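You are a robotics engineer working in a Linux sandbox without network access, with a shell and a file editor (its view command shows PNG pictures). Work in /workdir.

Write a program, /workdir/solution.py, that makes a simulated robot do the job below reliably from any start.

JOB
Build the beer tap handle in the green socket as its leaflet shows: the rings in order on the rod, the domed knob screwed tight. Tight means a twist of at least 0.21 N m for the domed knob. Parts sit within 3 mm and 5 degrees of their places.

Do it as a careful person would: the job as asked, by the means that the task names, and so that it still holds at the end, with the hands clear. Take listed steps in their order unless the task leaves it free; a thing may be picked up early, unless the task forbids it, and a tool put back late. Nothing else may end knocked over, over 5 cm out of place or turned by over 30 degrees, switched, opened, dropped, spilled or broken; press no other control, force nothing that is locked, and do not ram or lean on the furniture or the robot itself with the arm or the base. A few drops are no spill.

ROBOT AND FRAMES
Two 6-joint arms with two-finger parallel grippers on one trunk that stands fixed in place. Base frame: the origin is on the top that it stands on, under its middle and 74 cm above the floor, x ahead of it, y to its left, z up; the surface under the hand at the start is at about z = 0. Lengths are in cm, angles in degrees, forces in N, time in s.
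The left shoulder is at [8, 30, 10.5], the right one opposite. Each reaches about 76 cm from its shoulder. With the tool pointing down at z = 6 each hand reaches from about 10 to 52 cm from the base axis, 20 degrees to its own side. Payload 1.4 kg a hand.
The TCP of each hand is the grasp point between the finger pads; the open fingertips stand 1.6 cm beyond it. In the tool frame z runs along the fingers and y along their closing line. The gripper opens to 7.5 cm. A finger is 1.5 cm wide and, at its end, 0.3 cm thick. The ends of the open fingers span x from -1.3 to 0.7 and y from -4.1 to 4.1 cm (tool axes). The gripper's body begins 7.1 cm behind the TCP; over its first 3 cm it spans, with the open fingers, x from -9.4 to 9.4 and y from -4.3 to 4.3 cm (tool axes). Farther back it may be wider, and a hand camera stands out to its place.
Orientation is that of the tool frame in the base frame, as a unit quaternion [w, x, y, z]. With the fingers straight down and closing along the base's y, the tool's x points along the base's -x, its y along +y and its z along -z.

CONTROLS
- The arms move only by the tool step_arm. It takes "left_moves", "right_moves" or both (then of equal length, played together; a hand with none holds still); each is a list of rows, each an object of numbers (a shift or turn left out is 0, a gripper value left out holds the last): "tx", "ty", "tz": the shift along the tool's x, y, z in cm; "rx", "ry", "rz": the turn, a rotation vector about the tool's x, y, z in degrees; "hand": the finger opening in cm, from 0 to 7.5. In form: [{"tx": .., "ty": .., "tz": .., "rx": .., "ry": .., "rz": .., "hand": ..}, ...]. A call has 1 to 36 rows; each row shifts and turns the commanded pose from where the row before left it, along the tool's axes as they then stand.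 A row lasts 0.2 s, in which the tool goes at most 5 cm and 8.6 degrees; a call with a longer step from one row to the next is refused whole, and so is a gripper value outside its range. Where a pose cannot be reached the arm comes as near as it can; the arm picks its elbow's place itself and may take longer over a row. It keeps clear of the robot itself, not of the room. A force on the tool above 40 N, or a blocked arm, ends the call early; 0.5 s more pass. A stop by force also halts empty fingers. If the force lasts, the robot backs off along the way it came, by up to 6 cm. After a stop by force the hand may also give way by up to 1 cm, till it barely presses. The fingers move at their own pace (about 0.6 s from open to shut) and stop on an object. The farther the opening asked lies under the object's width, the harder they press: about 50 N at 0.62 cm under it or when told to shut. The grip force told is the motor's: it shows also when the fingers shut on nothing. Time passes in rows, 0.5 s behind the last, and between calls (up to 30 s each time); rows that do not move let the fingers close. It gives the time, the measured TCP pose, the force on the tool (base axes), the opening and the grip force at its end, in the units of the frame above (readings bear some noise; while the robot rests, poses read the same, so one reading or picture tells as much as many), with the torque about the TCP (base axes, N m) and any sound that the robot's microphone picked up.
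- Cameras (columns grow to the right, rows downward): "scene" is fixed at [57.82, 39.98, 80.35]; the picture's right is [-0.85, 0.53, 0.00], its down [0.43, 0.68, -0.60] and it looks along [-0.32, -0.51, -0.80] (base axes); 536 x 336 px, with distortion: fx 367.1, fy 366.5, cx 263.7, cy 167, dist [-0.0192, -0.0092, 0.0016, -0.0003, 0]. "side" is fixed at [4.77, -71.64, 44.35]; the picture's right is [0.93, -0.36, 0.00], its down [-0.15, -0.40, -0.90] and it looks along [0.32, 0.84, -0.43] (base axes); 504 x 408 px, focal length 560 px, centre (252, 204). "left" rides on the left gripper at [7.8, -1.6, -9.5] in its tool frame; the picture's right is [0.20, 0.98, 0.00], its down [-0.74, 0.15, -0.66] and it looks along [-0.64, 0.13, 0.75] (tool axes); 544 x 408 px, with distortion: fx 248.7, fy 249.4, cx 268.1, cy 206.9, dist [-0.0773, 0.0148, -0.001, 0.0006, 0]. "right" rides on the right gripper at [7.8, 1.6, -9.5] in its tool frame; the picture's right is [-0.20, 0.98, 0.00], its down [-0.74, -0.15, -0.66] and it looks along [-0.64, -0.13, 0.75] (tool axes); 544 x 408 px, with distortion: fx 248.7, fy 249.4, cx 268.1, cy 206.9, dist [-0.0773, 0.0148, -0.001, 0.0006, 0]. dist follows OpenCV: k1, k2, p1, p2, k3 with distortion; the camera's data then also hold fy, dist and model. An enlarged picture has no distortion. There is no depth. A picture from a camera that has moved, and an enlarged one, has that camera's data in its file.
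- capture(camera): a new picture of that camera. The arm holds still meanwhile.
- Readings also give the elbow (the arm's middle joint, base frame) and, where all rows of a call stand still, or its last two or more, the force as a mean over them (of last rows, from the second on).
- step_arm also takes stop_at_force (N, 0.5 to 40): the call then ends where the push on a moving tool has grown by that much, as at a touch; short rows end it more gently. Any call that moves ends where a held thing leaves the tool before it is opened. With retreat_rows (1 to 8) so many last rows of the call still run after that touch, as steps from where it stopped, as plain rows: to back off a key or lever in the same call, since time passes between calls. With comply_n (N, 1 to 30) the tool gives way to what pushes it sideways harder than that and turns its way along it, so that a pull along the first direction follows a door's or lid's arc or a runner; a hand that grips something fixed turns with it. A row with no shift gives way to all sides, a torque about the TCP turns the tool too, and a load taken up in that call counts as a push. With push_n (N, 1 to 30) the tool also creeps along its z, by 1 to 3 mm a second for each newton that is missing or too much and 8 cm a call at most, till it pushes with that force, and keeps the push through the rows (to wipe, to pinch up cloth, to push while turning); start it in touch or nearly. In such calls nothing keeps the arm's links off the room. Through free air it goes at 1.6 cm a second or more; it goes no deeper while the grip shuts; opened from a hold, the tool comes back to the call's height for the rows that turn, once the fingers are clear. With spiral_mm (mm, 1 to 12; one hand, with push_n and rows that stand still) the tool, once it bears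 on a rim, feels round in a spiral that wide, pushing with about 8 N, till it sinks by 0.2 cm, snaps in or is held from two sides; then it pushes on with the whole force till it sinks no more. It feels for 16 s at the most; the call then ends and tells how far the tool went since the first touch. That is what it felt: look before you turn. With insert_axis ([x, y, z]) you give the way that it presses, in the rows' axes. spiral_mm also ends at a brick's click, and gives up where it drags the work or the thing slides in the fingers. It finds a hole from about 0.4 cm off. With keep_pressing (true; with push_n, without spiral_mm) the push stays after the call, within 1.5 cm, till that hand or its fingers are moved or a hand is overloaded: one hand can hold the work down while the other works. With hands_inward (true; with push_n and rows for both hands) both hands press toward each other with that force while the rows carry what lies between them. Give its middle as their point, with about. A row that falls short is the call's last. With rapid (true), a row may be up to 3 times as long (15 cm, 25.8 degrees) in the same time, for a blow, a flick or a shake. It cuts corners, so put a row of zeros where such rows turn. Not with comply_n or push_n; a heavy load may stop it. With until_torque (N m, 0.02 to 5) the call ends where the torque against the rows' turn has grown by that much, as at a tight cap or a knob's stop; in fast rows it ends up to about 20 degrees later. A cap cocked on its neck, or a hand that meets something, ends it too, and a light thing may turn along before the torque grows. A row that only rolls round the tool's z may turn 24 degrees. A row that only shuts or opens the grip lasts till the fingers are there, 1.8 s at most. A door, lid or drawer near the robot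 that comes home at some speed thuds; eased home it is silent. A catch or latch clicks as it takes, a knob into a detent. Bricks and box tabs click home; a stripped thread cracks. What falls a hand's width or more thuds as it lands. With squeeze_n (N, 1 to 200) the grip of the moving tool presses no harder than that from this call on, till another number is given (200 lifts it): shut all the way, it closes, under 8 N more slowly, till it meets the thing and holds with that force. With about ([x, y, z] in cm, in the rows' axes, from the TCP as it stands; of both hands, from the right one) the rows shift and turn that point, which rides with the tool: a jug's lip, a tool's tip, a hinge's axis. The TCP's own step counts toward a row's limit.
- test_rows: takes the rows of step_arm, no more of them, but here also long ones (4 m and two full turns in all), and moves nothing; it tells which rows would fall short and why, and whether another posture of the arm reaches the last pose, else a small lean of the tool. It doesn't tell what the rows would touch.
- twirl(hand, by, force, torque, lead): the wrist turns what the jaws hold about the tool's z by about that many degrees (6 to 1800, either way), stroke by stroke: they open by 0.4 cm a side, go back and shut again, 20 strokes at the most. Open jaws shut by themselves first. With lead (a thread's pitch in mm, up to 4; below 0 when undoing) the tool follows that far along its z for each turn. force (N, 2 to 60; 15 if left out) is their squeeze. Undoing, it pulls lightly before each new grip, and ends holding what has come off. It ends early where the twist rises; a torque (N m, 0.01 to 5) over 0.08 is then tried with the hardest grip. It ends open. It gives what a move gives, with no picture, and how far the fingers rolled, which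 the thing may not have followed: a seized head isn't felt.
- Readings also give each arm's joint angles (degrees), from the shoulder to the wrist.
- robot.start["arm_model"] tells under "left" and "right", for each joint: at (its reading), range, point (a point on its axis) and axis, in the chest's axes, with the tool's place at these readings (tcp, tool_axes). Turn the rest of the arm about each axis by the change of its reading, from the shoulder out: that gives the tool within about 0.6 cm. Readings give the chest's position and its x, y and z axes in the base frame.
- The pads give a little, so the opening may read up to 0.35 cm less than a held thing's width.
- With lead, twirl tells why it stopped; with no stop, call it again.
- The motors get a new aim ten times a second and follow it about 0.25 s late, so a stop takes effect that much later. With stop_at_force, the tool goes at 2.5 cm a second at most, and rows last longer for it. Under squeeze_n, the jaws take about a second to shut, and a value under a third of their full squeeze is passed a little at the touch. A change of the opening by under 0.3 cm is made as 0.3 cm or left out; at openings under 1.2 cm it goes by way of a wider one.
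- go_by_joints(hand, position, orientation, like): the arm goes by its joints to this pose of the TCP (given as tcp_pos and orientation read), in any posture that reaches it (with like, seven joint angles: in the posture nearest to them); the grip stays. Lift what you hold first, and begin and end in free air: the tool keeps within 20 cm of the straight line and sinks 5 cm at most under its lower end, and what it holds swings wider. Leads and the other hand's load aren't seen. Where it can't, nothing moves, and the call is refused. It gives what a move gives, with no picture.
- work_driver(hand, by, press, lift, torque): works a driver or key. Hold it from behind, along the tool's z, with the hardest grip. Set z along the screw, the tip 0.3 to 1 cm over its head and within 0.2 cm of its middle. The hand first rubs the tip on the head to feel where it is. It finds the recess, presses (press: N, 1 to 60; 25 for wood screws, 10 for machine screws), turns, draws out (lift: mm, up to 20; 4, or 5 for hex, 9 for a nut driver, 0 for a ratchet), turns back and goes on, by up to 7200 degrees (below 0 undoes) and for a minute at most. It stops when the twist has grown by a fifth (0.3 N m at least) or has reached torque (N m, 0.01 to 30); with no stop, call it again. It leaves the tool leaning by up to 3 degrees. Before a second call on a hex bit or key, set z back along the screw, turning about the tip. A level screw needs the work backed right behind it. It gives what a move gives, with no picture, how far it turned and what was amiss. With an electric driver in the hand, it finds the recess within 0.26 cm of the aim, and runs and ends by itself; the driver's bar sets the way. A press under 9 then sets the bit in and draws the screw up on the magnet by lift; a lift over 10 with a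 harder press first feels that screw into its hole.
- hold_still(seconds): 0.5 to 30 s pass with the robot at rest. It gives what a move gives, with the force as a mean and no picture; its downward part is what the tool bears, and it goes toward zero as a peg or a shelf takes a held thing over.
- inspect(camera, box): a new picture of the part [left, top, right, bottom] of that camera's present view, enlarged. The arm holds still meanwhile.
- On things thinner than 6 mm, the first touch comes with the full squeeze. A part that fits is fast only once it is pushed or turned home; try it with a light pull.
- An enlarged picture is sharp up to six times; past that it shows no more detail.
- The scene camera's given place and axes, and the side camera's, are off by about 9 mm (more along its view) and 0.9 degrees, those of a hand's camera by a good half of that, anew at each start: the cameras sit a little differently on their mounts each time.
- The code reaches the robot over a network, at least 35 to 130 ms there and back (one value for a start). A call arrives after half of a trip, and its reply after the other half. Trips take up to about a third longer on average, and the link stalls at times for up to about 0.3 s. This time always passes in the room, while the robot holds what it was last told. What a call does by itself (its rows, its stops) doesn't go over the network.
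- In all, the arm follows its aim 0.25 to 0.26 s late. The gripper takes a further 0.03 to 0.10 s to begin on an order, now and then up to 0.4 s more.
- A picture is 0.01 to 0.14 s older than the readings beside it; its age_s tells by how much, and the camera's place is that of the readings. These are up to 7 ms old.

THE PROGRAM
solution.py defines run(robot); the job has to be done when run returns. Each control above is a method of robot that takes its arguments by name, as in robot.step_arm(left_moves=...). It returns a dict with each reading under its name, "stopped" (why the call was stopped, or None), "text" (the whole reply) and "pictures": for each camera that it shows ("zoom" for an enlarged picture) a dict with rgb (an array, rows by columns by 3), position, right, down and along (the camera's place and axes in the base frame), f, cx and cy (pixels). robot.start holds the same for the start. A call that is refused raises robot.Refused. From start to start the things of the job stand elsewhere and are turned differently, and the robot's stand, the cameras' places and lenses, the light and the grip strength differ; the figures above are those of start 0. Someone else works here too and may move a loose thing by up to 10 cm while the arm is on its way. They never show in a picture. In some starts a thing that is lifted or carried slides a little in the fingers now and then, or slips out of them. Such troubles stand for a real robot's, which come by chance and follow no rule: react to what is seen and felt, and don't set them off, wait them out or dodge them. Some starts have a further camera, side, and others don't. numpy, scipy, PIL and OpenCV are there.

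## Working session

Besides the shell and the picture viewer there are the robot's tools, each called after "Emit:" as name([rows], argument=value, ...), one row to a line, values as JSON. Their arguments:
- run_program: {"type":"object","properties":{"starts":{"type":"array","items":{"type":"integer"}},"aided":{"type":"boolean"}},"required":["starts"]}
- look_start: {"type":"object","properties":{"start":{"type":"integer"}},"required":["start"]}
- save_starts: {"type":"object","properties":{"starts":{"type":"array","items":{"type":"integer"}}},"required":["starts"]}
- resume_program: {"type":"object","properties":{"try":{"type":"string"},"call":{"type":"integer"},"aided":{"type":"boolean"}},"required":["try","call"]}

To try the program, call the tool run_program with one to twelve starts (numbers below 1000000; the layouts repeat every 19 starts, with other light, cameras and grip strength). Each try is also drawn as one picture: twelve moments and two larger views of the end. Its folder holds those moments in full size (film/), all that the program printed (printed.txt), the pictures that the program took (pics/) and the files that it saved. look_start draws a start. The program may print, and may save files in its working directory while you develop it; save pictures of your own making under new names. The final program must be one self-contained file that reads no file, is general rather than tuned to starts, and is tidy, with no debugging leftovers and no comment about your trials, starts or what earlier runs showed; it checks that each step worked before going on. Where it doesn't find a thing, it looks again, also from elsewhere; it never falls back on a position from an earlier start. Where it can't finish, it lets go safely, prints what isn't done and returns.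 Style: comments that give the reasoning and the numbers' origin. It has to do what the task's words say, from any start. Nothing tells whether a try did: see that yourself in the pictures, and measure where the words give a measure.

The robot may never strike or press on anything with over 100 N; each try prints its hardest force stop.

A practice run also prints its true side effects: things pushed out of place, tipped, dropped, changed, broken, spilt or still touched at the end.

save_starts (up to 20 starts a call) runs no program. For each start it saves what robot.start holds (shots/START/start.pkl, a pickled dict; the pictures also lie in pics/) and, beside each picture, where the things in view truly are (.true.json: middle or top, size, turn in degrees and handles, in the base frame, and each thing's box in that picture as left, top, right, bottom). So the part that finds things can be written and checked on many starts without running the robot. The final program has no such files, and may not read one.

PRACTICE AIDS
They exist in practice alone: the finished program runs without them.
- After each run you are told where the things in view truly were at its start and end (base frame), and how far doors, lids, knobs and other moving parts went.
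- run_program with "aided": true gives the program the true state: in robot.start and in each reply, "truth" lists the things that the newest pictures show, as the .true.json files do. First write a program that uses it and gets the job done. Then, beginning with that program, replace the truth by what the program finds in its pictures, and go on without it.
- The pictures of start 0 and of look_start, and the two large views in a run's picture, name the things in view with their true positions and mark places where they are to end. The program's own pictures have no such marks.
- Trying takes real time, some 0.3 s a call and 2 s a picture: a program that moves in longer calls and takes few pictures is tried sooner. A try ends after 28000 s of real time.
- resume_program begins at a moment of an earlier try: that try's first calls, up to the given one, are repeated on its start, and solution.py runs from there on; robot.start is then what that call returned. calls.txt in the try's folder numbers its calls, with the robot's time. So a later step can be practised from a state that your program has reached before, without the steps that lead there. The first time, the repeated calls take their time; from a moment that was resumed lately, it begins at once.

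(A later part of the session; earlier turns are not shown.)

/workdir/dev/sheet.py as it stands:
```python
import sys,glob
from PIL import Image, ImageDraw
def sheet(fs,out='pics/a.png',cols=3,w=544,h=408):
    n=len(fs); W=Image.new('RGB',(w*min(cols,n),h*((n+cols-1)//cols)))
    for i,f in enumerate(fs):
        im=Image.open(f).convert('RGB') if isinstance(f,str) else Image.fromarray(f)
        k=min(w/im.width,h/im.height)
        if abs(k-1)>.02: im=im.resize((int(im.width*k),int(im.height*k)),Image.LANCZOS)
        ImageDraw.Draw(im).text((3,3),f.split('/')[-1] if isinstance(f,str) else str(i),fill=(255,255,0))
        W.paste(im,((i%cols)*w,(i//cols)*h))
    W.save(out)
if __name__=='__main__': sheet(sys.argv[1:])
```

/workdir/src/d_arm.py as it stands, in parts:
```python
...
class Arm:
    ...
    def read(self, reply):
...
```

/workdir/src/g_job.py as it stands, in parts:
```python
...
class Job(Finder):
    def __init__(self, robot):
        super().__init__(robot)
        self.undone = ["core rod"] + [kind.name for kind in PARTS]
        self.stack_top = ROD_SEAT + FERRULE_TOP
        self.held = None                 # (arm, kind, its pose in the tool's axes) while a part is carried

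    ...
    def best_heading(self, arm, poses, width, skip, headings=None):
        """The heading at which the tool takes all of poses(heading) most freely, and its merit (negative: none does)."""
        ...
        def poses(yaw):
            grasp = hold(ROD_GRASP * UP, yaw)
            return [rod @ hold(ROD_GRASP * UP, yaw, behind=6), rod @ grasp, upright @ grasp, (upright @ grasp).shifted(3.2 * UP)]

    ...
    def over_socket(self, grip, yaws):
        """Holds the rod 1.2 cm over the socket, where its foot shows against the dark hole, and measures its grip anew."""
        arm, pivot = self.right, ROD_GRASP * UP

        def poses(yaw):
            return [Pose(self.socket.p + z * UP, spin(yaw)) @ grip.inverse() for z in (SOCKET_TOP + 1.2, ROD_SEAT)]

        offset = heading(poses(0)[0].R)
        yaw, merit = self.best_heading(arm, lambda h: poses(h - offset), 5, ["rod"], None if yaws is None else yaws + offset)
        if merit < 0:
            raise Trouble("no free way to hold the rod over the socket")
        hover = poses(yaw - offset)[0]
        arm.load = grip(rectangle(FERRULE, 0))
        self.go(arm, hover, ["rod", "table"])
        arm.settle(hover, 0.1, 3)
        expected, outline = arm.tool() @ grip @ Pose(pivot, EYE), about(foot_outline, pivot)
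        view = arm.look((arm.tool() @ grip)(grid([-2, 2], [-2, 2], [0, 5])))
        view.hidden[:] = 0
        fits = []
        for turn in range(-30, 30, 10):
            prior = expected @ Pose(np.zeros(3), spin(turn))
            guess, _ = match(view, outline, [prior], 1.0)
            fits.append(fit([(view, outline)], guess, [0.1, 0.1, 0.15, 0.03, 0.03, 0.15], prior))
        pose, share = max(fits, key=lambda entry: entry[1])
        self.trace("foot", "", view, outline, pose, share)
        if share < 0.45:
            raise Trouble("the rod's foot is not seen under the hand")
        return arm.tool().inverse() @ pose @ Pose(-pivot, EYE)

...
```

```bash
cd /workdir && cat runs/019_start24/trace.txt | cut -c1-170; echo; cat runs/019_start22/trace.txt | cut -c1-170; cat dev/load.py; cat build.sh
```

```text
[6 v1 r] socket  0.97 lean 0.7 yaw 3
[6 8s] -- calibrate right  5
[12 v2 r] socket  0.98 lean 0.5 yaw 3 at [-0.2  -0.63 -0.1 ]
[15 v4 r] socket  0.98 lean 1.0 yaw 3 at [ 0.01 -0.08  0.09]
[18 v6 r] socket  0.93 lean 0.9 yaw 4 at [-0.    0.64  0.14]
[21 v8 r] socket  0.83 lean 0.3 yaw 3 at [ 0.12 -0.19 -0.08]
[24 v10 r] socket  0.97 lean 0.2 yaw 3 at [-0.17  0.13 -0.03]
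[25 23s] -- calibrate left  5
[32 v12 l] socket  0.86 lean 1.0 yaw 2 at [ 0.94 -0.8   1.06]
[35 v14 l] socket  0.87 lean 0.4 yaw 3 at [-0.9   0.04  0.25]
[38 v16 l] socket  0.91 lean 0.2 yaw 4 at [ 0.12  0.05 -0.02]
[41 v18 l] socket  0.84 lean 0.2 yaw 3 at [0.18 0.42 0.31]
[44 v20 l] socket  0.99 lean 0.6 yaw 3 at [-0.45 -0.09 -0.16]
[45 43s] -- chart
[45 43s] -- find_rod
[45 43s] -- search   15
[49 v23 r] holder  0.19 lean 0.0 yaw 12 at [ 6.76 12.04  0.03]
[49 v23 r] recognise red c 0.92 lean 0.1 yaw 0 odd 0.3 at [ 9.3  12.93 -0.03] err [-0.1  -0.   -0.03] t0
[50 v24 r] holder  0.23 lean 0.0 yaw 3 at [ 7.07 -1.47  0.17]
[50 v24 r] recognise domed 1.00 lean 0.0 yaw 0 odd 0.0 at [10.04 -1.77 -0.22] err [ 0.13 -0.01 -0.22] t0
[51 v25 r] holder  0.11 lean 0.0 yaw 3 at [  1.3  -18.1    0.03]
[51 v25 r] recognise pale  0.89 lean 0.1 yaw -0 odd 0.0 at [  3.31 -19.67   0.02] err [-0.08  0.08  0.02] t0
[52 v26 r] holder  0.54 lean 0.0 yaw 3 at [  6.57 -11.7   -0.17]
[53 v27 r] holder  0.17 lean 0.0 yaw 4 at [-7.25 15.61 -0.01]
[53 v27 r] recognise label 0.80 lean 0.1 yaw -0 odd 0.1 at [-6.42 15.11  0.  ] err [-0.08 -0.06  0.  ] t0
[54 v28 r] holder  0.26 lean 0.0 yaw 18 at [  7.   -11.72   0.  ]
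[54 v28 r] recognise oak s 0.55 lean 0.0 yaw 0 odd 1.6 at [ 11.56 -13.48  -0.07] err [ 0.01  0.01 -0.07] t0
[55 v29 r] holder  0.19 lean 0.0 yaw 58 at [-1.48  0.04  0.04]
[56 v30 r] holder  0.19 lean 0.0 yaw 58 at [-1.35  0.28 -0.01]
[59 v32 r] holder  0.16 lean 0.0 yaw 68 at [-16.39  -5.6   -0.03]
[59 v32 r] recognise black 0.95 lean 0.0 yaw 0 odd 0.1 at [-15.33  -6.01  -0.06] err [-0.14  0.03 -0.11] t0
[60 v33 r] holder  0.38 lean 0.0 yaw 3 at [  6.52 -11.58  -0.13]
[61 v34 r] holder  0.27 lean 0.0 yaw 17 at [  6.91 -11.73  -0.09]
[62 v35 r] holder  0.21 lean 0.0 yaw 41 at [-8.77 13.21 -0.04]
[62 v35 r] recognise label 0.85 lean 0.1 yaw -0 odd 0.1 at [-6.54 15.21 -0.02] err [-0.2   0.03 -0.02] t0
[63 v36 r] holder  0.21 lean 0.0 yaw 7 at [-0.39  0.39 -0.  ]
[66 v38 r] holder  0.27 lean 0.0 yaw 3 at [ 11.18 -14.14   0.26]
[66 v38 r] recognise oak s 0.54 lean 0.0 yaw 0 odd 0.5 at [ 11.51 -13.61  -0.01] err [-0.05 -0.12 -0.01] t0
[67 v39 r] holder  0.81 lean 0.0 yaw 3 at [  6.2  -11.78  -0.11]
[74 v44 r] rod  0.82 lean 0.6 yaw -0 at [  6.26 -11.45   1.07] err [ 0.18  0.14 -0.13] t0 yawerr -19.2
[74 65s] -- search   25
[82 v50 r] recognise brown 0.90 lean 0.0 yaw -0 odd 0.3 at [-23.06 -10.09  -0.17] err [-0.17 -0.11 -0.17] t0
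[83 v51 r] recognise pale  0.83 lean 0.0 yaw -0 odd 0.1 at [  3.22 -19.61  -0.08] err [-0.17  0.13 -0.08] t0
[88 v55 r] recognise domed 0.89 lean 0.0 yaw 0 odd 0.1 at [ 9.77 -1.99 -0.08] err [-0.14 -0.23 -0.08] t0
[89 v56 r] recognise pale  0.82 lean 0.1 yaw -0 odd 0.0 at [  3.25 -19.92  -0.07] err [-0.13 -0.17 -0.07] t0
[89 v56 r] recognise oak s 0.62 lean 0.0 yaw 0 odd 2.9 at [  3.09 -19.82   0.04] err [-8.47 -6.33  0.04] t0
[124 v83 l] recognise domed 0.83 lean 0.0 yaw 0 odd 0.1 at [ 9.61 -1.86 -0.09] err [-0.3  -0.1  -0.09] t0
[130 v87 r] recognise label 0.86 lean 0.1 yaw 0 odd 0.1 at [-6.55 15.21 -0.14] err [-0.2   0.04 -0.14] t0
[132 v89 r] recognise label 0.85 lean 0.1 yaw 0 odd 0.1 at [-6.56 15.21 -0.14] err [-0.21  0.04 -0.14] t0
[133 v90 r] recognise brown 0.58 lean 0.0 yaw -0 odd 0.2 at [-23.01  -9.94  -0.  ] err [-0.12  0.04 -0.  ] t0
[146 v100 l] recognise label 0.77 lean 0.0 yaw 0 odd 0.1 at [-6.6  15.59  0.18] err [-0.26  0.41  0.18] t0
[149 v103 l] recognise label 0.76 lean 0.0 yaw 0 odd 0.1 at [-6.6  15.59  0.17] err [-0.26  0.41  0.17] t0
[153 v105 r] recognise oak s 0.57 lean 0.0 yaw -0 odd 0.3 at [ 11.43 -13.47  -0.06] err [-0.13  0.02 -0.06] t0
[158 151s] -- chart
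[158 151s] -- calibrate right  5
[160 v111 r] socket  0.88 lean 0.3 yaw 3 at [-0.09  0.05 -0.09]
[162 v112 r] socket  0.83 lean 0.7 yaw 4 at [ 0.05  0.01 -0.05]
[164 v113 r] socket  0.97 lean 0.2 yaw 3 at [0.02 0.   0.01]
[166 v114 r] socket  0.86 lean 0.8 yaw 4 at [-0.07 -0.08 -0.06]
[168 v115 r] socket  0.88 lean 0.2 yaw 3 at [-0.01 -0.05 -0.06]
[168 170s] -- take_rod
[171 v116 r] rod near  0.74 lean 0.6 yaw -0 at [  6.21 -11.58   0.27] err [ 0.15  0.02 -0.13] t0 yawerr -19.2
[182 v117 r] foot  0.78 lean 0.4 yaw -21 at [-0.05  0.05 14.23] err [ 0.16  0.16 -0.07] t1 yawerr 0.6
>>> [182 188s] Trouble with the core rod: no free way to hold the rod over the socket.
[182 188s] -- recover
[186 192s] -- take_rod
[186 192s] -- find_rod
[186 192s] -- search   15
[190 v119 r] rod  0.22 lean 16.8 yaw 1 at [  6.31 -11.73   1.2 ] err [24.77 -0.98  7.39] t94 yawerr 27.6
[194 v121 r] rod  0.19 lean 16.1 yaw 1 at [  6.25 -11.79   1.13] err [24.64 -1.03  7.33] t94 yawerr 27.5
[198 v123 r] rod  0.16 lean 11.7 yaw 0 at [  6.26 -11.82   1.07] err [21.28  0.08  7.41] t94 yawerr 27.3
>>> [198 212s] Trouble with the core rod: the rod was not seen in its holder.
[198 212s] -- recover
[202 218s] -- take_rod
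[202 218s] -- find_rod
[202 218s] -- search   15
[206 v125 r] rod  0.17 lean 5.3 yaw -0 at [  6.13 -11.95   1.05] err [22.17 -1.2   7.52] t94 yawerr 26.8
[210 v127 r] rod  0.18 lean 14.5 yaw 1 at [  6.14 -11.86   1.12] err [21.31  0.84  7.39] t94 yawerr 27.8
[214 v129 r] rod  0.16 lean 14.6 yaw 0 at [  6.12 -11.93   0.97] err [22.7  -2.47  7.23] t94 yawerr 27.0
>>> [214 233s] Trouble with the core rod: the rod was not seen in its holder.
[214 233s] -- recover
[218 238s] -- take_rod
[218 238s] -- find_rod
[218 238s] -- search   15
[222 v131 r] rod  0.27 lean 11.2 yaw 0 at [  6.34 -11.87   1.06] err [23.11 -1.95  7.42] t94 yawerr 27.1
[226 v133 r] rod  0.20 lean 11.4 yaw 0 at [  6.34 -11.84   1.09] err [23.09 -1.95  7.45] t94 yawerr 27.1
[230 v135 r] rod  0.18 lean 12.2 yaw -0 at [  6.22 -11.69   1.1 ] err [23.01  1.14  7.43] t94 yawerr 26.5
>>> [230 253s] Trouble with the core rod: the rod was not seen in its holder.
[230 253s] -- recover
[234 259s] -- take_rod
[234 259s] -- find_rod
[234 259s] -- search   15
[238 v137 r] rod  0.22 lean 14.6 yaw 1 at [  6.11 -11.97   0.88] err [23.67 -2.13  7.14] t94 yawerr 27.8
[242 v139 r] rod  0.20 lean 15.2 yaw 1 at [  6.14 -11.81   1.01] err [23.7  -2.05  7.25] t94 yawerr 27.8
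[246 v141 r] rod  0.21 lean 15.0 yaw 1 at [  6.17 -11.85   0.95] err [23.77 -2.03  7.2 ] t94 yawerr 27.9
>>> [246 276s] Trouble with the core rod: the rod was not seen in its holder.
[246 276s] -- recover
[250 281s] -- take_rod
[250 281s] -- find_rod
[250 281s] -- search   15
[254 v143 r] rod  0.23 lean 15.1 yaw -1 at [  6.08 -11.68   1.08] err [20.82 -1.35  7.32] t94 yawerr 26.0
[258 v145 r] rod  0.18 lean 12.7 yaw -1 at [  6.   -11.89   1.01] err [23.82  0.23  7.32] t94 yawerr 26.2
[262 v147 r] rod  0.17 lean 12.0 yaw 0 at [  6.12 -11.79   1.03] err [22.49  1.07  7.37] t94 yawerr 26.9
>>> [262 298s] Trouble with the core rod: the rod was not seen in its holder.
[262 298s] -- recover
>>> [266 304s] Giving up: the core rod did not get to its place in 6 tries. Not done: core rod, brown foot ring, pale ring, red cone ring, black ring, label barrel, oak s
[266 304s] -- recover

[6 v1 r] socket  0.91 lean 2.2 yaw -2
[6 8s] -- calibrate right  5
[12 v2 r] socket  0.92 lean 2.0 yaw -2 at [ 0.44 -0.31 -0.76]
[15 v4 r] socket  0.90 lean 1.1 yaw -2 at [-0.35  0.33  0.62]
[18 v6 r] socket  0.86 lean 0.7 yaw -2 at [0.15 0.09 0.35]
[21 v8 r] socket  0.91 lean 0.1 yaw -2 at [ 0.07 -0.25  0.07]
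[24 v10 r] socket  0.89 lean 0.1 yaw -2 at [ 0.03  0.14 -0.08]
[25 23s] -- calibrate left  5
[32 v12 l] socket  0.90 lean 2.9 yaw 4 at [-0.09 -0.08  0.86]
[35 v14 l] socket  0.97 lean 0.2 yaw -2 at [-0.31 -0.08  0.06]
[38 v16 l] socket  0.95 lean 0.2 yaw -2 at [ 0.07 -0.08 -0.09]
[41 v18 l] socket  0.91 lean 0.5 yaw -2 at [-0.25  0.02 -0.03]
[44 v20 l] socket  0.88 lean 0.2 yaw -2 at [ 0.23  0.11 -0.02]
[45 42s] -- chart
[45 42s] -- find_rod
[45 42s] -- search   15
[49 v23 r] holder  0.20 lean 0.0 yaw 34 at [-1.57 23.12 -0.02]
[49 v23 r] recognise brown 0.90 lean 0.1 yaw -0 odd 0.1 at [-0.16 25.57 -0.18] err [-0.01  0.15 -0.18] t0
[50 v24 r] holder  0.13 lean 0.0 yaw 73 at [ -0.35 -24.57  -0.03]
[50 v24 r] recognise oak s 0.81 lean 0.0 yaw 0 odd 0.0 at [  1.93 -25.88   0.07] err [-0.   -0.    0.07] t0
[51 v25 r] holder  0.19 lean 0.0 yaw 72 at [ 9.4   0.06 -0.01]
[51 v25 r] recognise domed 0.97 lean 0.0 yaw 0 odd 0.1 at [10.41  0.37 -0.12] err [ 0.09  0.02 -0.12] t0
[52 v26 r] holder  0.19 lean 0.0 yaw 10 at [-7.96 -4.84  0.08]
[52 v26 r] recognise label 0.93 lean 0.1 yaw 0 odd 0.1 at [-7.23 -4.73  0.04] err [-0.07  0.04  0.04] t0
[53 v27 r] holder  0.74 lean 0.0 yaw -2 at [  5.09 -12.17   0.01]
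[54 v28 r] recognise black 0.68 lean 0.0 yaw -0 odd 0.1 at [-10.25 -15.6    0.01] err [-0.02 -0.04 -0.04] t0
[55 v29 r] recognise pale  0.67 lean 0.0 yaw -0 odd 0.1 at [ 10.15 -13.04   0.02] err [-0.02  0.    0.02] t0
[61 v33 r] rod  0.59 lean 13.1 yaw 1 at [  5.31 -12.16   1.18] err [ 0.41 -0.06 -0.21] t12 yawerr -15.5
[61 55s] -- search   25
[64 v35 r] recognise red c 0.98 lean 0.0 yaw 0 odd 0.2 at [-13.83  -0.08  -0.  ] err [-0.02 -0.04 -0.  ] t0
[65 59s] -- chart
[65 59s] -- calibrate right  5
[67 v37 r] socket  0.89 lean 0.3 yaw -2 at [ 0.14 -0.16 -0.06]
[69 v38 r] socket  0.83 lean 0.2 yaw -2 at [0.05 0.02 0.03]
[71 v39 r] socket  0.86 lean 0.4 yaw -3 at [-0.02 -0.08 -0.11]
[73 v40 r] socket  0.85 lean 0.3 yaw -2 at [ 0.08 -0.03  0.1 ]
[75 v41 r] socket  0.84 lean 0.6 yaw -2 at [ 0.01 -0.17 -0.23]
[75 76s] -- take_rod
[78 v42 r] rod near  0.77 lean 12.7 yaw 1 at [  5.21 -12.06   0.39] err [ 0.35 -0.08 -0.21] t12 yawerr -15.5
[88 v43 r] foot  0.81 lean 0.5 yaw 41 at [-0.11 -0.07 14.09] err [ 0.32  0.21 -0.21] t2 yawerr 0.5
>>> [88 93s] Trouble with the core rod: no free way to hold the rod over the socket.
[88 93s] -- recover
[92 98s] -- take_rod
[92 98s] -- find_rod
[92 98s] -- search   15
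[96 v45 r] rod  0.22 lean 12.0 yaw -0 at [  5.22 -12.18   1.33] err [  4.48 -12.86  -1.23] t19 yawerr 3.7
[100 v47 r] rod  0.18 lean 12.4 yaw -0 at [  5.24 -12.2    1.29] err [  4.55 -12.88  -1.28] t19 yawerr 3.6
[104 v49 r] rod  0.15 lean 15.4 yaw -0 at [  5.08 -12.12   1.14] err [  3.08 -11.2   -1.52] t19 yawerr 3.7
>>> [104 114s] Trouble with the core rod: the rod was not seen in its holder.
[104 114s] -- recover
[108 120s] -- take_rod
[108 120s] -- find_rod
[108 120s] -- search   15
[112 v51 r] rod  0.17 lean 15.4 yaw 1 at [  5.04 -12.02   1.02] err [  1.82 -11.34  -1.64] t19 yawerr 4.9
[116 v53 r] rod  0.19 lean 14.6 yaw 1 at [  4.93 -12.08   1.1 ] err [  4.01 -14.43  -1.54] t19 yawerr 4.9
[120 v55 r] rod  0.18 lean 15.8 yaw 1 at [  5.19 -12.13   1.07] err [  1.95 -11.41  -1.61] t19 yawerr 4.9
>>> [120 137s] Trouble with the core rod: the rod was not seen in its holder.
[120 137s] -- recover
[124 142s] -- take_rod
[124 142s] -- find_rod
[124 142s] -- search   15
[128 v57 r] rod  0.24 lean 13.6 yaw -1 at [  5.02 -11.96   1.08] err [  4.38 -12.29  -1.53] t19 yawerr 3.2
[132 v59 r] rod  0.21 lean 10.1 yaw 0 at [  5.06 -12.35   1.09] err [  3.75 -14.3   -1.43] t19 yawerr 4.4
[136 v61 r] rod  0.19 lean 16.0 yaw 0 at [  5.14 -12.2    1.23] err [  4.93 -13.44  -1.46] t19 yawerr 4.2
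>>> [136 157s] Trouble with the core rod: the rod was not seen in its holder.
[136 157s] -- recover
[140 163s] -- take_rod
[140 163s] -- find_rod
[140 163s] -- search   15
[144 v63 r] rod  0.21 lean 13.5 yaw 0 at [  5.02 -12.15   1.14] err [  4.51 -13.2   -1.46] t19 yawerr 3.9
[148 v65 r] rod  0.18 lean 13.5 yaw -0 at [  5.03 -12.21   1.13] err [  4.53 -13.22  -1.48] t19 yawerr 3.9
[152 v67 r] rod  0.20 lean 13.5 yaw -0 at [  5.03 -12.24   1.12] err [  4.53 -13.24  -1.48] t19 yawerr 3.9
>>> [152 179s] Trouble with the core rod: the rod was not seen in its holder.
[152 179s] -- recover
[156 185s] -- take_rod
[156 185s] -- find_rod
[156 185s] -- search   15
[160 v69 r] rod  0.29 lean 7.8 yaw -0 at [  5.04 -12.27   1.15] err [  3.73 -12.93  -1.31] t19 yawerr 3.7
[164 v71 r] rod  0.20 lean 7.6 yaw -0 at [  5.02 -12.26   1.19] err [  3.69 -12.92  -1.27] t19 yawerr 3.8
[168 v73 r] rod  0.20 lean 7.6 yaw -0 at [  4.99 -12.2    1.19] err [  3.68 -12.9   -1.28] t19 yawerr 3.7
>>> [168 202s] Trouble with the core rod: the rod was not seen in its holder.
[168 202s] -- recover
>>> [172 208s] Giving up: the core rod did not get to its place in 6 tries. Not done: core rod, brown foot ring, pale ring, red cone ring, black ring, label barrel, oak s
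[172 208s] -- recover
import glob,pickle,sys,time
sys.path.insert(0,'/workdir/dev')
from sheet import sheet
for f in sorted(glob.glob('/workdir/src/[ac]_*.py'))+sorted(glob.glob('/workdir/src/[bdefg]_*.py')): exec(compile(open(f).read(),f,'exec'))
np.set_printoptions(precision=2,suppress=True,linewidth=170)
def mkview(e):
    v=View(dict(rgb=e['rgb'],position=e['pose'][0],right=e['pose'][1][:,0],down=e['pose'][1][:,1],along=e['pose'][1][:,2],f=e['f'][0],fy=e['f'][1],cx=e['c'][0]+.5,cy=e['c'][1]+.5,dist=e['dist']))
    v.hidden=np.unpackbits(e['hidden'])[:v.hidden.size].reshape(v.hidden.shape); v.q=e['q']; v.e=e; return v
def load(run):
    D=pickle.load(open(glob.glob(f'/workdir/runs/{run}/log.pkl')[0],'rb'))
    D['views']=[mkview(e) for e in D['log'] if e['kind']=='view']; D['S']=Pose(*D['socket']) if D['socket'] else None
    return D
def draw(v,P,im=None,col=(0,255,255)):
    im=v.rgb.copy() if im is None else im
    for u in v.pixels(P):
        if 0<=u[0]<im.shape[1]-1 and 0<=u[1]<im.shape[0]-1: im[int(round(u[1])),int(round(u[0]))]=col
    return im
def pfit(curves,x0,sig,spans=(10,8,6,4,3,2,2)):
    x=np.array(x0,float); xp=x.copy(); sig=np.array(sig,float)
    pix=lambda x:np.vstack([v.pixels(r[:,:3]) for v,r in curves(x)])
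    for span in spans:
        N=[];G=[];W=[]
        for v,r in curves(x):
            uv,n=v.normals(r[:,:3],r[:,3:]); g,w=v.edges(uv,n,span); N.append(n);G.append(g);W.append(w)
        N=np.vstack(N);G=np.concatenate(G);W=np.concatenate(W); u0=pix(x)
        J=np.array([((pix(x+np.eye(len(x))[i]*1e-5)-u0)*N).sum(1)/1e-5 for i in range(len(x))]).T; d=np.zeros(len(x))
        for it in range(8):
            w=W/(1+((J@d-G)/max(.5,span/4))**2)**2; H=J.T@(J*w[:,None])+np.diag(1/sig**2); d=np.linalg.solve(H,J.T@(w*G)-(x-xp)/sig**2)
        x=x+d
    return x,np.mean((np.abs(J@d-G)<1)&(W>.2)),np.sqrt(np.diag(np.linalg.inv(H)))
def world(D):
    rod=[t for t in D['start']['truth'] if t['name']=='core rod'][0]
    S0=(np.round((np.array(rod['centre'])-[3,3,0])/5)*5+[3-5.5,3+12,0])*[1,1,0]
    return D['S']@Pose(-S0,EYE)
#!/bin/sh
# usage: ./build.sh [extra files appended]
cd /workdir && cat src/a_*.py src/c_*.py src/b_*.py src/d_*.py src/e_*.py src/f_*.py src/g_*.py "$@" 2>/dev/null > solution.py; python3 -m py_compile solution.py && wc -l solution.py
```

```bash
cd /workdir && python3 - <<'E'
import re
p='src/g_job.py'; s=open(p).read()
s=s.replace('''        yaw, merit = self.best_heading(arm, lambda h: poses(h - offset), 5, ["rod"], None if yaws is None else yaws + offset)''','''        skip = ["rod", "table", "plate", "boss"]
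        yaw, merit = self.best_heading(arm, lambda h: poses(h - offset), 5, skip, None if yaws is None else yaws + offset)''')
s=s.replace('''        self.held = None                 # (arm''','''        self.rod = None                  # its pose while it stands in its holder
        self.held = None                 # (arm''')
open(p,'w').write(s)
E
./build.sh dev/dbg.py
```

```text
1557 solution.py
```

Emit:
run_program(starts=[22,24], aided=true)

```text
start 22: the program ran to its end; ended at 700 s after 561 calls; force stops 0; side effects: none; picture: runs/020_start22/film.png
truly, at the start (base frame, cm): core rod middle [43.6, -28.4, 8.6], turned -72.0 degrees; brown foot ring middle [36.5, 10.4, 1.1], turned 117.0 degrees; pale ring middle [48.1, -27.7, 0.8], turned 58.0 degrees; red cone ring middle [23.7, -15.5, 1.2], turned -166.0 degrees; black ring middle [27.8, -30.9, 0.8], turned -57.0 degrees; label barrel middle [30.5, -20.0, 1.5], turned 6.0 degrees; oak shoulder ring middle [40.3, -40.8, 0.8], turned 4.0 degrees; domed knob middle [47.8, -14.3, 1.6], turned -174.0 degrees; red sleeve middle [34.5, 28.0, 3.8], turned 90.0 degrees; black thumb nut middle [37.5, 41.0, 12.5], turned -90.0 degrees; clamp washer middle [37.5, 41.0, 10.7], turned 90.0 degrees; worn sleeve middle [37.5, 41.0, 6.2], turned 90.0 degrees; wide green sleeve middle [41.5, 19.0, 3.8], turned 90.0 degrees; leaflet middle [61.9, 41.0, 13.3], turned -90.0 degrees; pale slat middle [21.9, -50.6, 2.3], turned 0.0 degrees; leaflet middle [62.9, -6.6, 13.3], turned -89.0 degrees
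truly, at the end (base frame, cm): core rod middle [37.5, -15.0, 9.2], turned -33.0 degrees; brown foot ring middle [37.5, -15.0, 5.1], turned 76.0 degrees; pale ring middle [37.5, -15.0, 7.0], turned 87.0 degrees; red cone ring middle [37.5, -15.0, 9.0], turned 169.0 degrees; black ring middle [37.5, -15.0, 10.9], turned -20.0 degrees; label barrel middle [37.5, -15.0, 13.2], turned -5.0 degrees; oak shoulder ring middle [37.5, -15.0, 15.5], turned 37.0 degrees; domed knob middle [37.5, -15.0, 17.9], turned -133.0 degrees; black thumb nut middle [37.5, 41.0, 12.5], turned -90.0 degrees; clamp washer middle [37.5, 41.0, 10.7], turned 90.0 degrees; worn sleeve middle [37.5, 41.0, 6.2], turned 90.0 degrees; red sleeve middle [34.5, 28.0, 3.8], turned 90.0 degrees; pale slat middle [21.9, -50.6, 2.3], turned 0.0 degrees; pale slat middle [21.9, -54.8, 2.3], turned 0.0 degrees; pale slat middle [21.9, -59.0, 2.3], turned 0.0 degrees; wide green sleeve middle [41.5, 19.0, 3.8], turned 90.0 degrees
[318 313s] Trouble with the oak shoulder ring: the right arm stopped short: stopped in row 4 (right hand): the held thing left the tool; the commanded pose is now the measured one.
[556 693s] The knob is tight: 0.39 N m, where 0.21 are asked.
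[560 696s] The tap handle is built. cpu 12

start 24: the program ran to its end; ended at 715 s after 568 calls; force stops 0; side effects: none; picture: runs/020_start24/film.png
truly, at the start (base frame, cm): core rod middle [43.0, -26.6, 8.6], turned -74.0 degrees; brown foot ring middle [14.1, -23.7, 1.1], turned -120.0 degrees; pale ring middle [39.8, -34.9, 0.8], turned 119.0 degrees; red cone ring middle [47.6, -2.6, 1.2], turned 55.0 degrees; black ring middle [22.0, -20.2, 0.8], turned -109.0 degrees; label barrel middle [32.0, 0.5, 1.5], turned 171.0 degrees; oak shoulder ring middle [48.3, -29.1, 0.8], turned -97.0 degrees; domed knob middle [47.3, -17.3, 1.6], turned -35.0 degrees; red sleeve middle [34.5, 28.0, 3.8], turned 90.0 degrees; black thumb nut middle [37.5, 41.0, 12.5], turned -90.0 degrees; clamp washer middle [37.5, 41.0, 10.7], turned 90.0 degrees; worn sleeve middle [37.5, 41.0, 6.2], turned 90.0 degrees; wide green sleeve middle [41.5, 19.0, 3.8], turned 90.0 degrees; leaflet middle [61.9, 41.0, 13.3], turned -90.0 degrees; leaflet middle [62.4, -17.5, 13.3], turned -90.0 degrees; pale slat middle [21.9, -50.6, 2.3], turned 0.0 degrees
truly, at the end (base frame, cm): core rod middle [37.5, -15.0, 9.2], turned -33.0 degrees; brown foot ring middle [37.4, -15.0, 5.1], turned -57.0 degrees; pale ring middle [37.5, -15.0, 7.0], turned 158.0 degrees; red cone ring middle [37.5, -15.0, 9.0], turned 58.0 degrees; black ring middle [37.5, -15.0, 10.9], turned -88.0 degrees; label barrel middle [37.5, -15.0, 13.2], turned 143.0 degrees; oak shoulder ring middle [37.5, -15.0, 15.5], turned -57.0 degrees; domed knob middle [37.5, -15.0, 17.9], turned -66.0 degrees; black thumb nut middle [37.5, 41.0, 12.5], turned -90.0 degrees; clamp washer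 middle [37.5, 41.0, 10.7], turned 90.0 degrees; worn sleeve middle [37.5, 41.0, 6.2], turned 90.0 degrees; red sleeve middle [34.5, 28.0, 3.8], turned 90.0 degrees; pale slat middle [21.9, -50.6, 2.3], turned 0.0 degrees; pale slat middle [21.9, -54.8, 2.3], turned 0.0 degrees; wide green sleeve middle [41.5, 19.0, 3.8], turned 90.0 degrees; pale slat middle [21.9, -59.0, 2.3], turned 0.0 degrees
[563 708s] The knob is tight: 0.46 N m, where 0.21 are asked.
[567 712s] The tap handle is built. cpu 15
```

View /workdir/runs/020_start22/film.png

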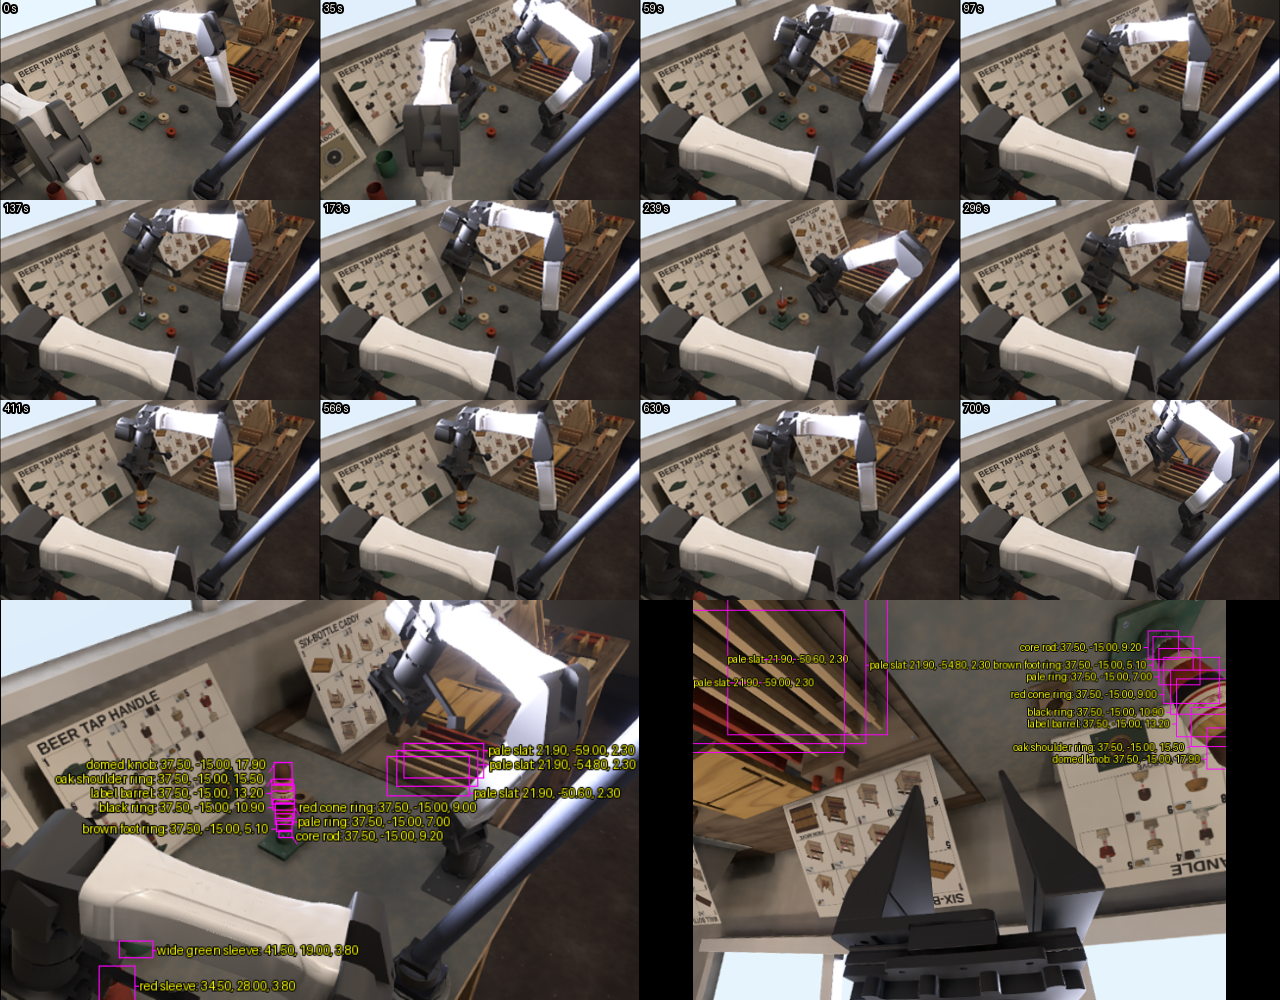

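```bash
cd /workdir && sed -n '/take_rod/,$p' runs/020_start22/trace.txt | cut -c1-150; tail -22 runs/020_start24/trace.txt | cut -c1-150; ls runs/020_start22; cat runs/020_start22/printed.txt | tail -5
```

```text
[84 79s] -- take_rod
[87 v50 r] rod near  0.41 lean 11.9 yaw 1 at [  4.83 -12.15   0.4 ] err [ 0.17  0.06 -0.18] t12 yawerr -15.4
[97 v51 r] foot  0.76 lean 2.5 yaw 40 at [ 0.01 -0.01 14.12] err [ 0.3  -0.06 -0.18] t3 yawerr 0.2
[100 v52 r] foot  0.75 lean 0.9 yaw 56 at [-0.04 -0.02 14.08] err [0.14 0.15 0.08] t1 yawerr -0.2
   sink 1.67 of 0.00..2.26 F[1.9 1.  7.2]
[117 v53 r] rod stands  0.83 lean 0.2 yaw -0 at [ 0.01 -0.02  0.83] err [ 0.05 -0.01 -0.17] t0 yawerr 1.9
[117 116s] -- search   12
[117 116s] -- approach right brown foot ring 61 25
[120 v54 r] recognise brown 0.99 lean 0.1 yaw -0 odd 2.4 at [ 0.03 25.19 -0.13] err [ 0.16 -0.23 -0.13] t0
   sink 0.38 of 0.00..0.50 F[5.  5.4 0.8]
[130 v55 r] in hand brown 0.81 lean 0.7 yaw 61 at [ 0.01 25.24  3.78] err [ 0.04 -0.19 -0.02] t1
[132 v56 r] in hand brown 0.78 lean 4.2 yaw 24 at [-0.17 -0.3  19.51] err [ 0.01 -0.18 -0.09] t1
[132 v56 r] tip brown 0.27 lean 0.0 yaw 24 at [ 0.   -0.02 17.4 ]
   sink 2.58 of 0.00..2.60 F[1.5 0.5 1.4]
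   sink 9.15 of 2.60..9.20 F[-0.7 -0.4  1. ]
[157 v57 r] sits brown 0.85 lean 0.5 yaw -0 at [-0.05 -0.05  3.96] err [-0.06 -0.06 -0.04] t0
[157 156s] -- search   12
[157 156s] -- approach right pale ring -8 25
[160 v58 r] recognise pale  0.81 lean 0.1 yaw -0 odd 0.2 at [ 10.03 -12.94   0.04] err [-0.14  0.11  0.04] t0
   sink 0.46 of 0.00..0.50 F[0.5 0.1 1.5]
[169 v59 r] in hand pale  0.85 lean 0.4 yaw -8 at [ 10.05 -12.96   4.07] err [-0.12 -0.    0.07] t0
[171 v60 r] in hand pale  0.96 lean 0.3 yaw 24 at [ 0.05  0.1  19.82] err [-0.16  0.1   0.02] t0
[171 v60 r] tip pale  1.00 lean 0.1 yaw 24 at [-0.13  0.04 17.38]
   sink 2.47 of 0.00..2.60 F[2.3 0.5 1.2]
   sink 9.04 of 2.60..9.20 F[ 0.7 -0.7  2.1]
[196 v61 r] sits pale  0.82 lean 0.4 yaw -0 at [-0.11 -0.14  6.15] err [-0.11 -0.14 -0.05] t0
[196 194s] -- search   12
[196 194s] -- approach right red cone ring 43 25
[199 v62 r] recognise red c 0.95 lean 0.1 yaw 0 odd 0.2 at [-13.93  -0.01  -0.14] err [-0.12  0.02 -0.14] t0
   sink 0.69 of 0.00..0.50 F[-0.8  2.5  4.5]
[209 v63 r] in hand red c 0.90 lean 0.8 yaw 44 at [-13.9   -0.01   4.21] err [-0.   -0.1   0.01] t0
[211 v64 r] in hand red c 0.94 lean 0.4 yaw 24 at [ 0.03 -0.25 19.51] err [-0.06 -0.04 -0.09] t1
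[211 v64 r] tip red c 0.98 lean 0.0 yaw 24 at [-0.09 -0.07 17.38]
   sink 2.56 of 0.00..2.60 F[3.2 1.4 1.9]
   sink 9.15 of 2.60..9.20 F[0.2 0.3 2.1]
[236 v65 r] sits red c 0.84 lean 0.5 yaw -0 at [-0.04 -0.1   7.75] err [-0.05 -0.1  -0.05] t0
[236 231s] -- search   12
[236 231s] -- approach right black ring -18 25
[239 v66 r] recognise black 0.92 lean 0.1 yaw -0 odd 0.0 at [-10.3  -15.63  -0.02] err [-0.07 -0.07 -0.07] t0
   sink 0.49 of 0.00..0.50 F[1.3 0.2 1.4]
[249 v67 r] in hand black 0.85 lean 0.8 yaw -18 at [-10.3  -15.38   4.41] err [-0.08  0.08 -0.04] t0
[251 v68 r] in hand black 0.92 lean 0.3 yaw 24 at [ 0.02 -0.11 19.5 ] err [-0.07  0.09 -0.05] t1
[251 v68 r] tip black 0.95 lean 0.1 yaw 24 at [-0.17  0.02 17.38]
   sink 2.65 of 0.00..2.60 F[1.6 0.4 1.2]
   sink 7.48 of 2.60..7.60 F[2.8 1.9 0.4]
[275 v69 r] sits black 0.68 lean 0.5 yaw -0 at [ 0.02 -0.05 10.12] err [ 0.03 -0.05 -0.03] t0
[275 268s] -- search   12
[275 268s] -- approach right label barrel 31 25
[278 v70 r] recognise label 0.80 lean 0.1 yaw 0 odd 0.8 at [-7.25 -4.84  0.03] err [-0.08 -0.08  0.03] t0
   sink 0.51 of 0.00..0.50 F[0.9 0.1 1.8]
[286 v71 r] in hand label 0.80 lean 1.1 yaw 31 at [-7.15 -4.89  4.31] err [-0.   -0.15  0.01] t0
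[288 v72 r] in hand label 0.91 lean 0.9 yaw 25 at [-0.24  0.18 19.64] err [-0.13 -0.02  0.04] t1
[288 v72 r] tip label 1.00 lean 0.0 yaw 24 at [-0.12  0.03 17.38]
   sink 2.55 of 0.00..2.60 F[2.5 1.1 1.4]
   sink 6.06 of 2.60..6.10 F[2.6 1.  1.1]
[307 v73 r] sits label 0.79 lean 0.5 yaw -0 at [-0.1  -0.06 11.65] err [-0.11 -0.16 -0.05] t0
[307 298s] -- search   12
[307 298s] -- approach right oak shoulder ring -19 25
[310 v74 r] recognise oak s 0.81 lean 0.0 yaw -0 odd 0.0 at [  1.86 -25.9   -0.  ] err [-0.06 -0.02 -0.  ] t0
   sink -0.06 of 0.00..1.60 F[-0.6 -0.1  0.9]
STOP 318 stopped in row 4 (right hand): the held thing left the tool; the commanded pose is now the measured one
>>> [318 313s] Trouble with the oak shoulder ring: the right arm stopped short: stopped in row 4 (right hand): the held thing left the tool; the comma
[318 313s] -- recover
[323 319s] -- search   12
[326 v76 r] recognise oak s 0.80 lean 0.0 yaw 0 odd 0.0 at [  1.76 -25.69   0.04] err [-0.05  0.29  0.04] t0
[328 321s] -- approach right oak shoulder ring -18 25
[331 v79 r] recognise oak s 0.84 lean 0.0 yaw 0 odd 0.0 at [  1.71 -25.9   -0.  ] err [-0.11  0.07 -0.  ] t0
   sink 0.81 of 0.00..1.60 F[-0.6 -0.7  9.8]
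[344 v80 r] in hand oak s 0.80 lean 0.1 yaw -18 at [  1.93 -25.83   4.26] err [-0.09  0.15  0.06] t1
[346 v81 r] in hand oak s 0.80 lean 0.3 yaw 24 at [-0.11 -0.07 19.36] err [-0.11  0.03 -0.04] t1
[346 v81 r] tip oak s 0.98 lean 0.0 yaw 24 at [-0.16  0.04 17.37]
   sink 2.21 of 0.00..2.60 F[4.7 1.2 2.2]
   sink 2.84 of 2.60..3.10 F[0.4 0.5 1.4]
[367 v82 r] sits oak s 0.75 lean 0.6 yaw 0 at [ 0.03  0.01 14.62] err [ 0.03 -0.09 -0.08] t0
[367 361s] -- search   12
[367 361s] -- approach right domed knob -26 25
[370 v83 r] recognise domed 0.91 lean 0.0 yaw 0 odd 0.1 at [10.34  0.17 -0.08] err [ 0.03 -0.18 -0.08] t0
   sink 0.44 of 0.00..0.50 F[3.2 0.6 0.8]
[377 v84 r] in hand domed 0.81 lean 2.6 yaw -26 at [10.37  0.08  3.78] err [-0.01 -0.23 -0.02] t0
[379 v85 r] in hand domed 0.84 lean 1.4 yaw 25 at [-0.09  0.16 19.63] err [-0.03  0.04 -0.08] t2
[379 v85 r] tip domed 0.36 lean 0.0 yaw 25 at [-0.01  0.03 17.4 ]
   sink 0.87 of 0.00..1.50 F[2.8 1.6 6.1]
[390] knob h 16.98 T 0.12 F [-1.2 -2.   1.4] w 3.12
[396] knob h 16.94 T 0.06 F [-2.5 -4.3  0.4] w 3.12
[403] knob h 16.90 T 0.09 F [-3.4 -2.5 -0.5] w 3.12
[408] knob h 16.87 T 0.05 F [-2.1 -2.8  0.3] w 3.12
[413] knob h 16.83 T 0.03 F [-2.  -3.3 -0.3] w 3.12
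[419] knob h 16.79 T 0.10 F [-1.4 -2.1  0.5] w 3.12
[425] knob h 16.75 T 0.06 F [-1.5 -2.2  0.5] w 3.12
[431] knob h 16.71 T 0.08 F [-4.1 -3.5 -0.4] w 3.12
[436] knob h 16.68 T 0.10 F [-1.6 -2.1 -0.3] w 3.12
[443] knob h 16.64 T 0.12 F [-0.9 -1.7 -0.2] w 3.12
[450] knob h 16.60 T 0.10 F [-2.2 -2.9  0.5] w 3.12
[455] knob h 16.56 T 0.08 F [ 0.8 -1.1  0. ] w 3.08
[462] knob h 16.52 T 0.10 F [-2.8 -3.4  0.5] w 3.12
[468] knob h 16.48 T 0.08 F [-2.8 -3.  -0.6] w 3.12
[473] knob h 16.45 T 0.11 F [-3.4 -4.1 -0.4] w 3.12
[480] knob h 16.41 T 0.05 F [-1.8 -2.3  0. ] w 3.12
[485] knob h 16.37 T 0.13 F [-2.7 -3.5  0.4] w 3.12
[490] knob h 16.33 T 0.07 F [-1.3 -2.6  0.6] w 3.12
[496] knob h 16.30 T -0.00 F [3.7 1.6 4.5] w 3.08
[497] knob h 16.30 T 0.02 F [ 1.7 -0.2 -0.4] w 3.08
[498] knob h 16.30 T 0.01 F [3.5 1.8 3.6] w 3.08
[499] knob h 16.30 T 0.04 F [ 3.5 -0.1  2.6] w 3.08
[500] knob h 16.30 T 0.02 F [-1.  -0.9  1.3] w 3.08
[501] knob h 16.30 T -0.00 F [5.5 0.4 4.6] w 3.08
[502] knob h 16.30 T -0.00 F [3.6 1.3 3.8] w 3.08
[503] knob h 16.30 T -0.01 F [1.6 0.7 1.4] w 3.08
[504] knob h 16.30 T -0.00 F [3.3 0.8 3.2] w 3.08
[505] knob h 16.30 T 0.01 F [2.8 0.4 1.6] w 3.08
[506] knob h 16.30 T 0.02 F [2.6 0.6 0.7] w 3.08
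[507] knob h 16.30 T -0.00 F [ 1.5 -0.3  2.3] w 3.08
[508] knob h 16.30 T 0.01 F [4.2 1.3 2.6] w 3.08
[509] knob h 16.30 T 0.08 F [2.5 0.8 3.9] w 3.08
[510] knob h 16.30 T 0.04 F [-0.2 -1.5  0.6] w 3.08
[511] knob h 16.30 T 0.01 F [-3.1 -3.9 -0.3] w 3.08
[512] knob h 16.30 T 0.04 F [-3.6 -2.9 -0.2] w 3.08
[513] knob h 16.30 T 0.02 F [-1.8 -1.5  2.1] w 3.08
[514] knob h 16.30 T 0.01 F [-3.3 -2.9 -0.3] w 3.08
[515] knob h 16.30 T -0.03 F [-2.7 -2.4 -0.2] w 3.08
[516] knob h 16.30 T -0.01 F [-2.8 -4.   0.5] w 3.08
[517] knob h 16.30 T -0.00 F [-2.8 -3.7 -0.7] w 3.08
[524] knob h 16.30 T -0.02 F [6.  2.9 4.1] w 3.04
[525] knob h 16.30 T 0.03 F [ 3.9 -0.3  3.1] w 3.04
[526] knob h 16.30 T 0.01 F [3.4 0.9 2.4] w 3.04
[527] knob h 16.30 T 0.05 F [4.  0.8 2.5] w 3.04
[528] knob h 16.30 T 0.02 F [ 3.6 -0.5  2.6] w 3.04
[529] knob h 16.30 T 0.02 F [ 2.6 -0.4  1.5] w 3.04
[530] knob h 16.30 T 0.03 F [3.5 0.8 1.9] w 3.04
[531] knob h 16.30 T 0.01 F [3.2 1.5 1.9] w 3.04
[532] knob h 16.30 T 0.02 F [ 2.2 -0.1  1.9] w 3.04
[533] knob h 16.30 T -0.00 F [ 1.9 -0.3  2.3] w 3.04
[534] knob h 16.30 T 0.01 F [3.4 0.5 3.3] w 3.04
[535] knob h 16.30 T -0.00 F [-0.6 -0.8 -0.7] w 3.04
[536] knob h 16.30 T 0.03 F [ 1.5  0.4 -0.3] w 3.04
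[537] knob h 16.30 T 0.02 F [-1.  -1.4 -0.3] w 3.04
[538] knob h 16.30 T -0.02 F [-3.5 -2.8  0. ] w 3.04
[539] knob h 16.30 T 0.04 F [-2.1 -2.5  0.3] w 3.04
[540] knob h 16.30 T -0.05 F [-2.2 -2.1  0.1] w 3.04
[541] knob h 16.30 T 0.05 F [-5.1 -3.5  0.6] w 3.04
[542] knob h 16.30 T 0.04 F [-1.4 -1.5  0.9] w 3.04
[543] knob h 16.30 T 0.07 F [-3.1 -2.9 -0.1] w 3.04
[544] knob h 16.30 T 0.04 F [-3.7 -3.7 -0.7] w 3.04
[545] knob h 16.30 T 0.05 F [-3.4 -3.7  0. ] w 3.04
[551] knob h 16.30 T 0.06 F [5.1 0.9 4.8] w 3.04
[552] knob h 16.30 T 0.12 F [3.9 0.  3.9] w 3.04
[553] knob h 16.30 T 0.23 F [3.7 0.7 3.9] w 3.04
[554] knob h 16.30 T 0.25 F [5.1 0.9 5.5] w 3.04
[555] knob h 16.30 T 0.29 F [ 3.1 -0.6  3.3] w 3.04
[556] knob h 16.30 T 0.39 F [ 3.  -0.9  2.3] w 3.04
>>> [556 693s] The knob is tight: 0.39 N m, where 0.21 are asked.
[560 v86 r] sits domed 0.81 lean 0.2 yaw 0 at [ 0.04 -0.1  16.24] err [ 0.04 -0.1  -0.06] t0
>>> [560 696s] The tap handle is built.
[539] knob h 16.30 T 0.00 F [-4.6 -3.1  0.9] w 3.1
[540] knob h 16.30 T -0.01 F [-2.8 -2.1  0.9] w 3.1
[541] knob h 16.30 T -0.01 F [-1.3 -2.   0.5] w 3.1
[542] knob h 16.30 T -0.01 F [ 0.8 -0.8  0.7] w 3.1
[543] knob h 16.30 T 0.00 F [-3.  -2.  -0.5] w 3.1
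[544] knob h 16.30 T 0.00 F [-1.5 -2.3  0.3] w 3.1
[545] knob h 16.30 T -0.01 F [-2.9 -3.6 -0.6] w 3.1
[546] knob h 16.30 T -0.01 F [ 0.5 -0.5  0.5] w 3.1
[547] knob h 16.30 T 0.01 F [-0.8 -1.7  0.1] w 3.1
[548] knob h 16.30 T 0.02 F [-2.3 -2.9 -0.1] w 3.1
[555] knob h 16.30 T 0.02 F [3.3 0.  3.3] w 3.1
[556] knob h 16.30 T 0.08 F [5.  1.1 4.5] w 3.1
[557] knob h 16.30 T 0.09 F [3.7 0.7 2.9] w 3.1
[558] knob h 16.30 T 0.16 F [ 3.8 -0.4  3. ] w 3.1
[559] knob h 16.30 T 0.20 F [ 1.5 -1.6  0.7] w 3.1
[560] knob h 16.30 T 0.28 F [ 3.  -0.4  2.8] w 3.06
[561] knob h 16.30 T 0.34 F [ 3.9 -0.5  3.6] w 3.06
[562] knob h 16.30 T 0.34 F [5.9 1.1 4.9] w 3.1
[563] knob h 16.30 T 0.46 F [ 1.8 -0.2  1.3] w 3.1
>>> [563 708s] The knob is tight: 0.46 N m, where 0.21 are asked.
[567 v100 r] sits domed 0.89 lean 0.1 yaw 0 at [-0.01 -0.07 16.32] err [-0.01 -0.07  0.02] t0
>>> [567 712s] The tap handle is built.
calls.txt
film
film.png
log.pkl
pics
printed.txt
solution.py
trace.txt
[318 313s] Trouble with the oak shoulder ring: the right arm stopped short: stopped in row 4 (right hand): the held thing left the tool; the commanded pose is now the measured one.
[556 693s] The knob is tight: 0.39 N m, where 0.21 are asked.
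[560 696s] The tap handle is built. cpu 12
```

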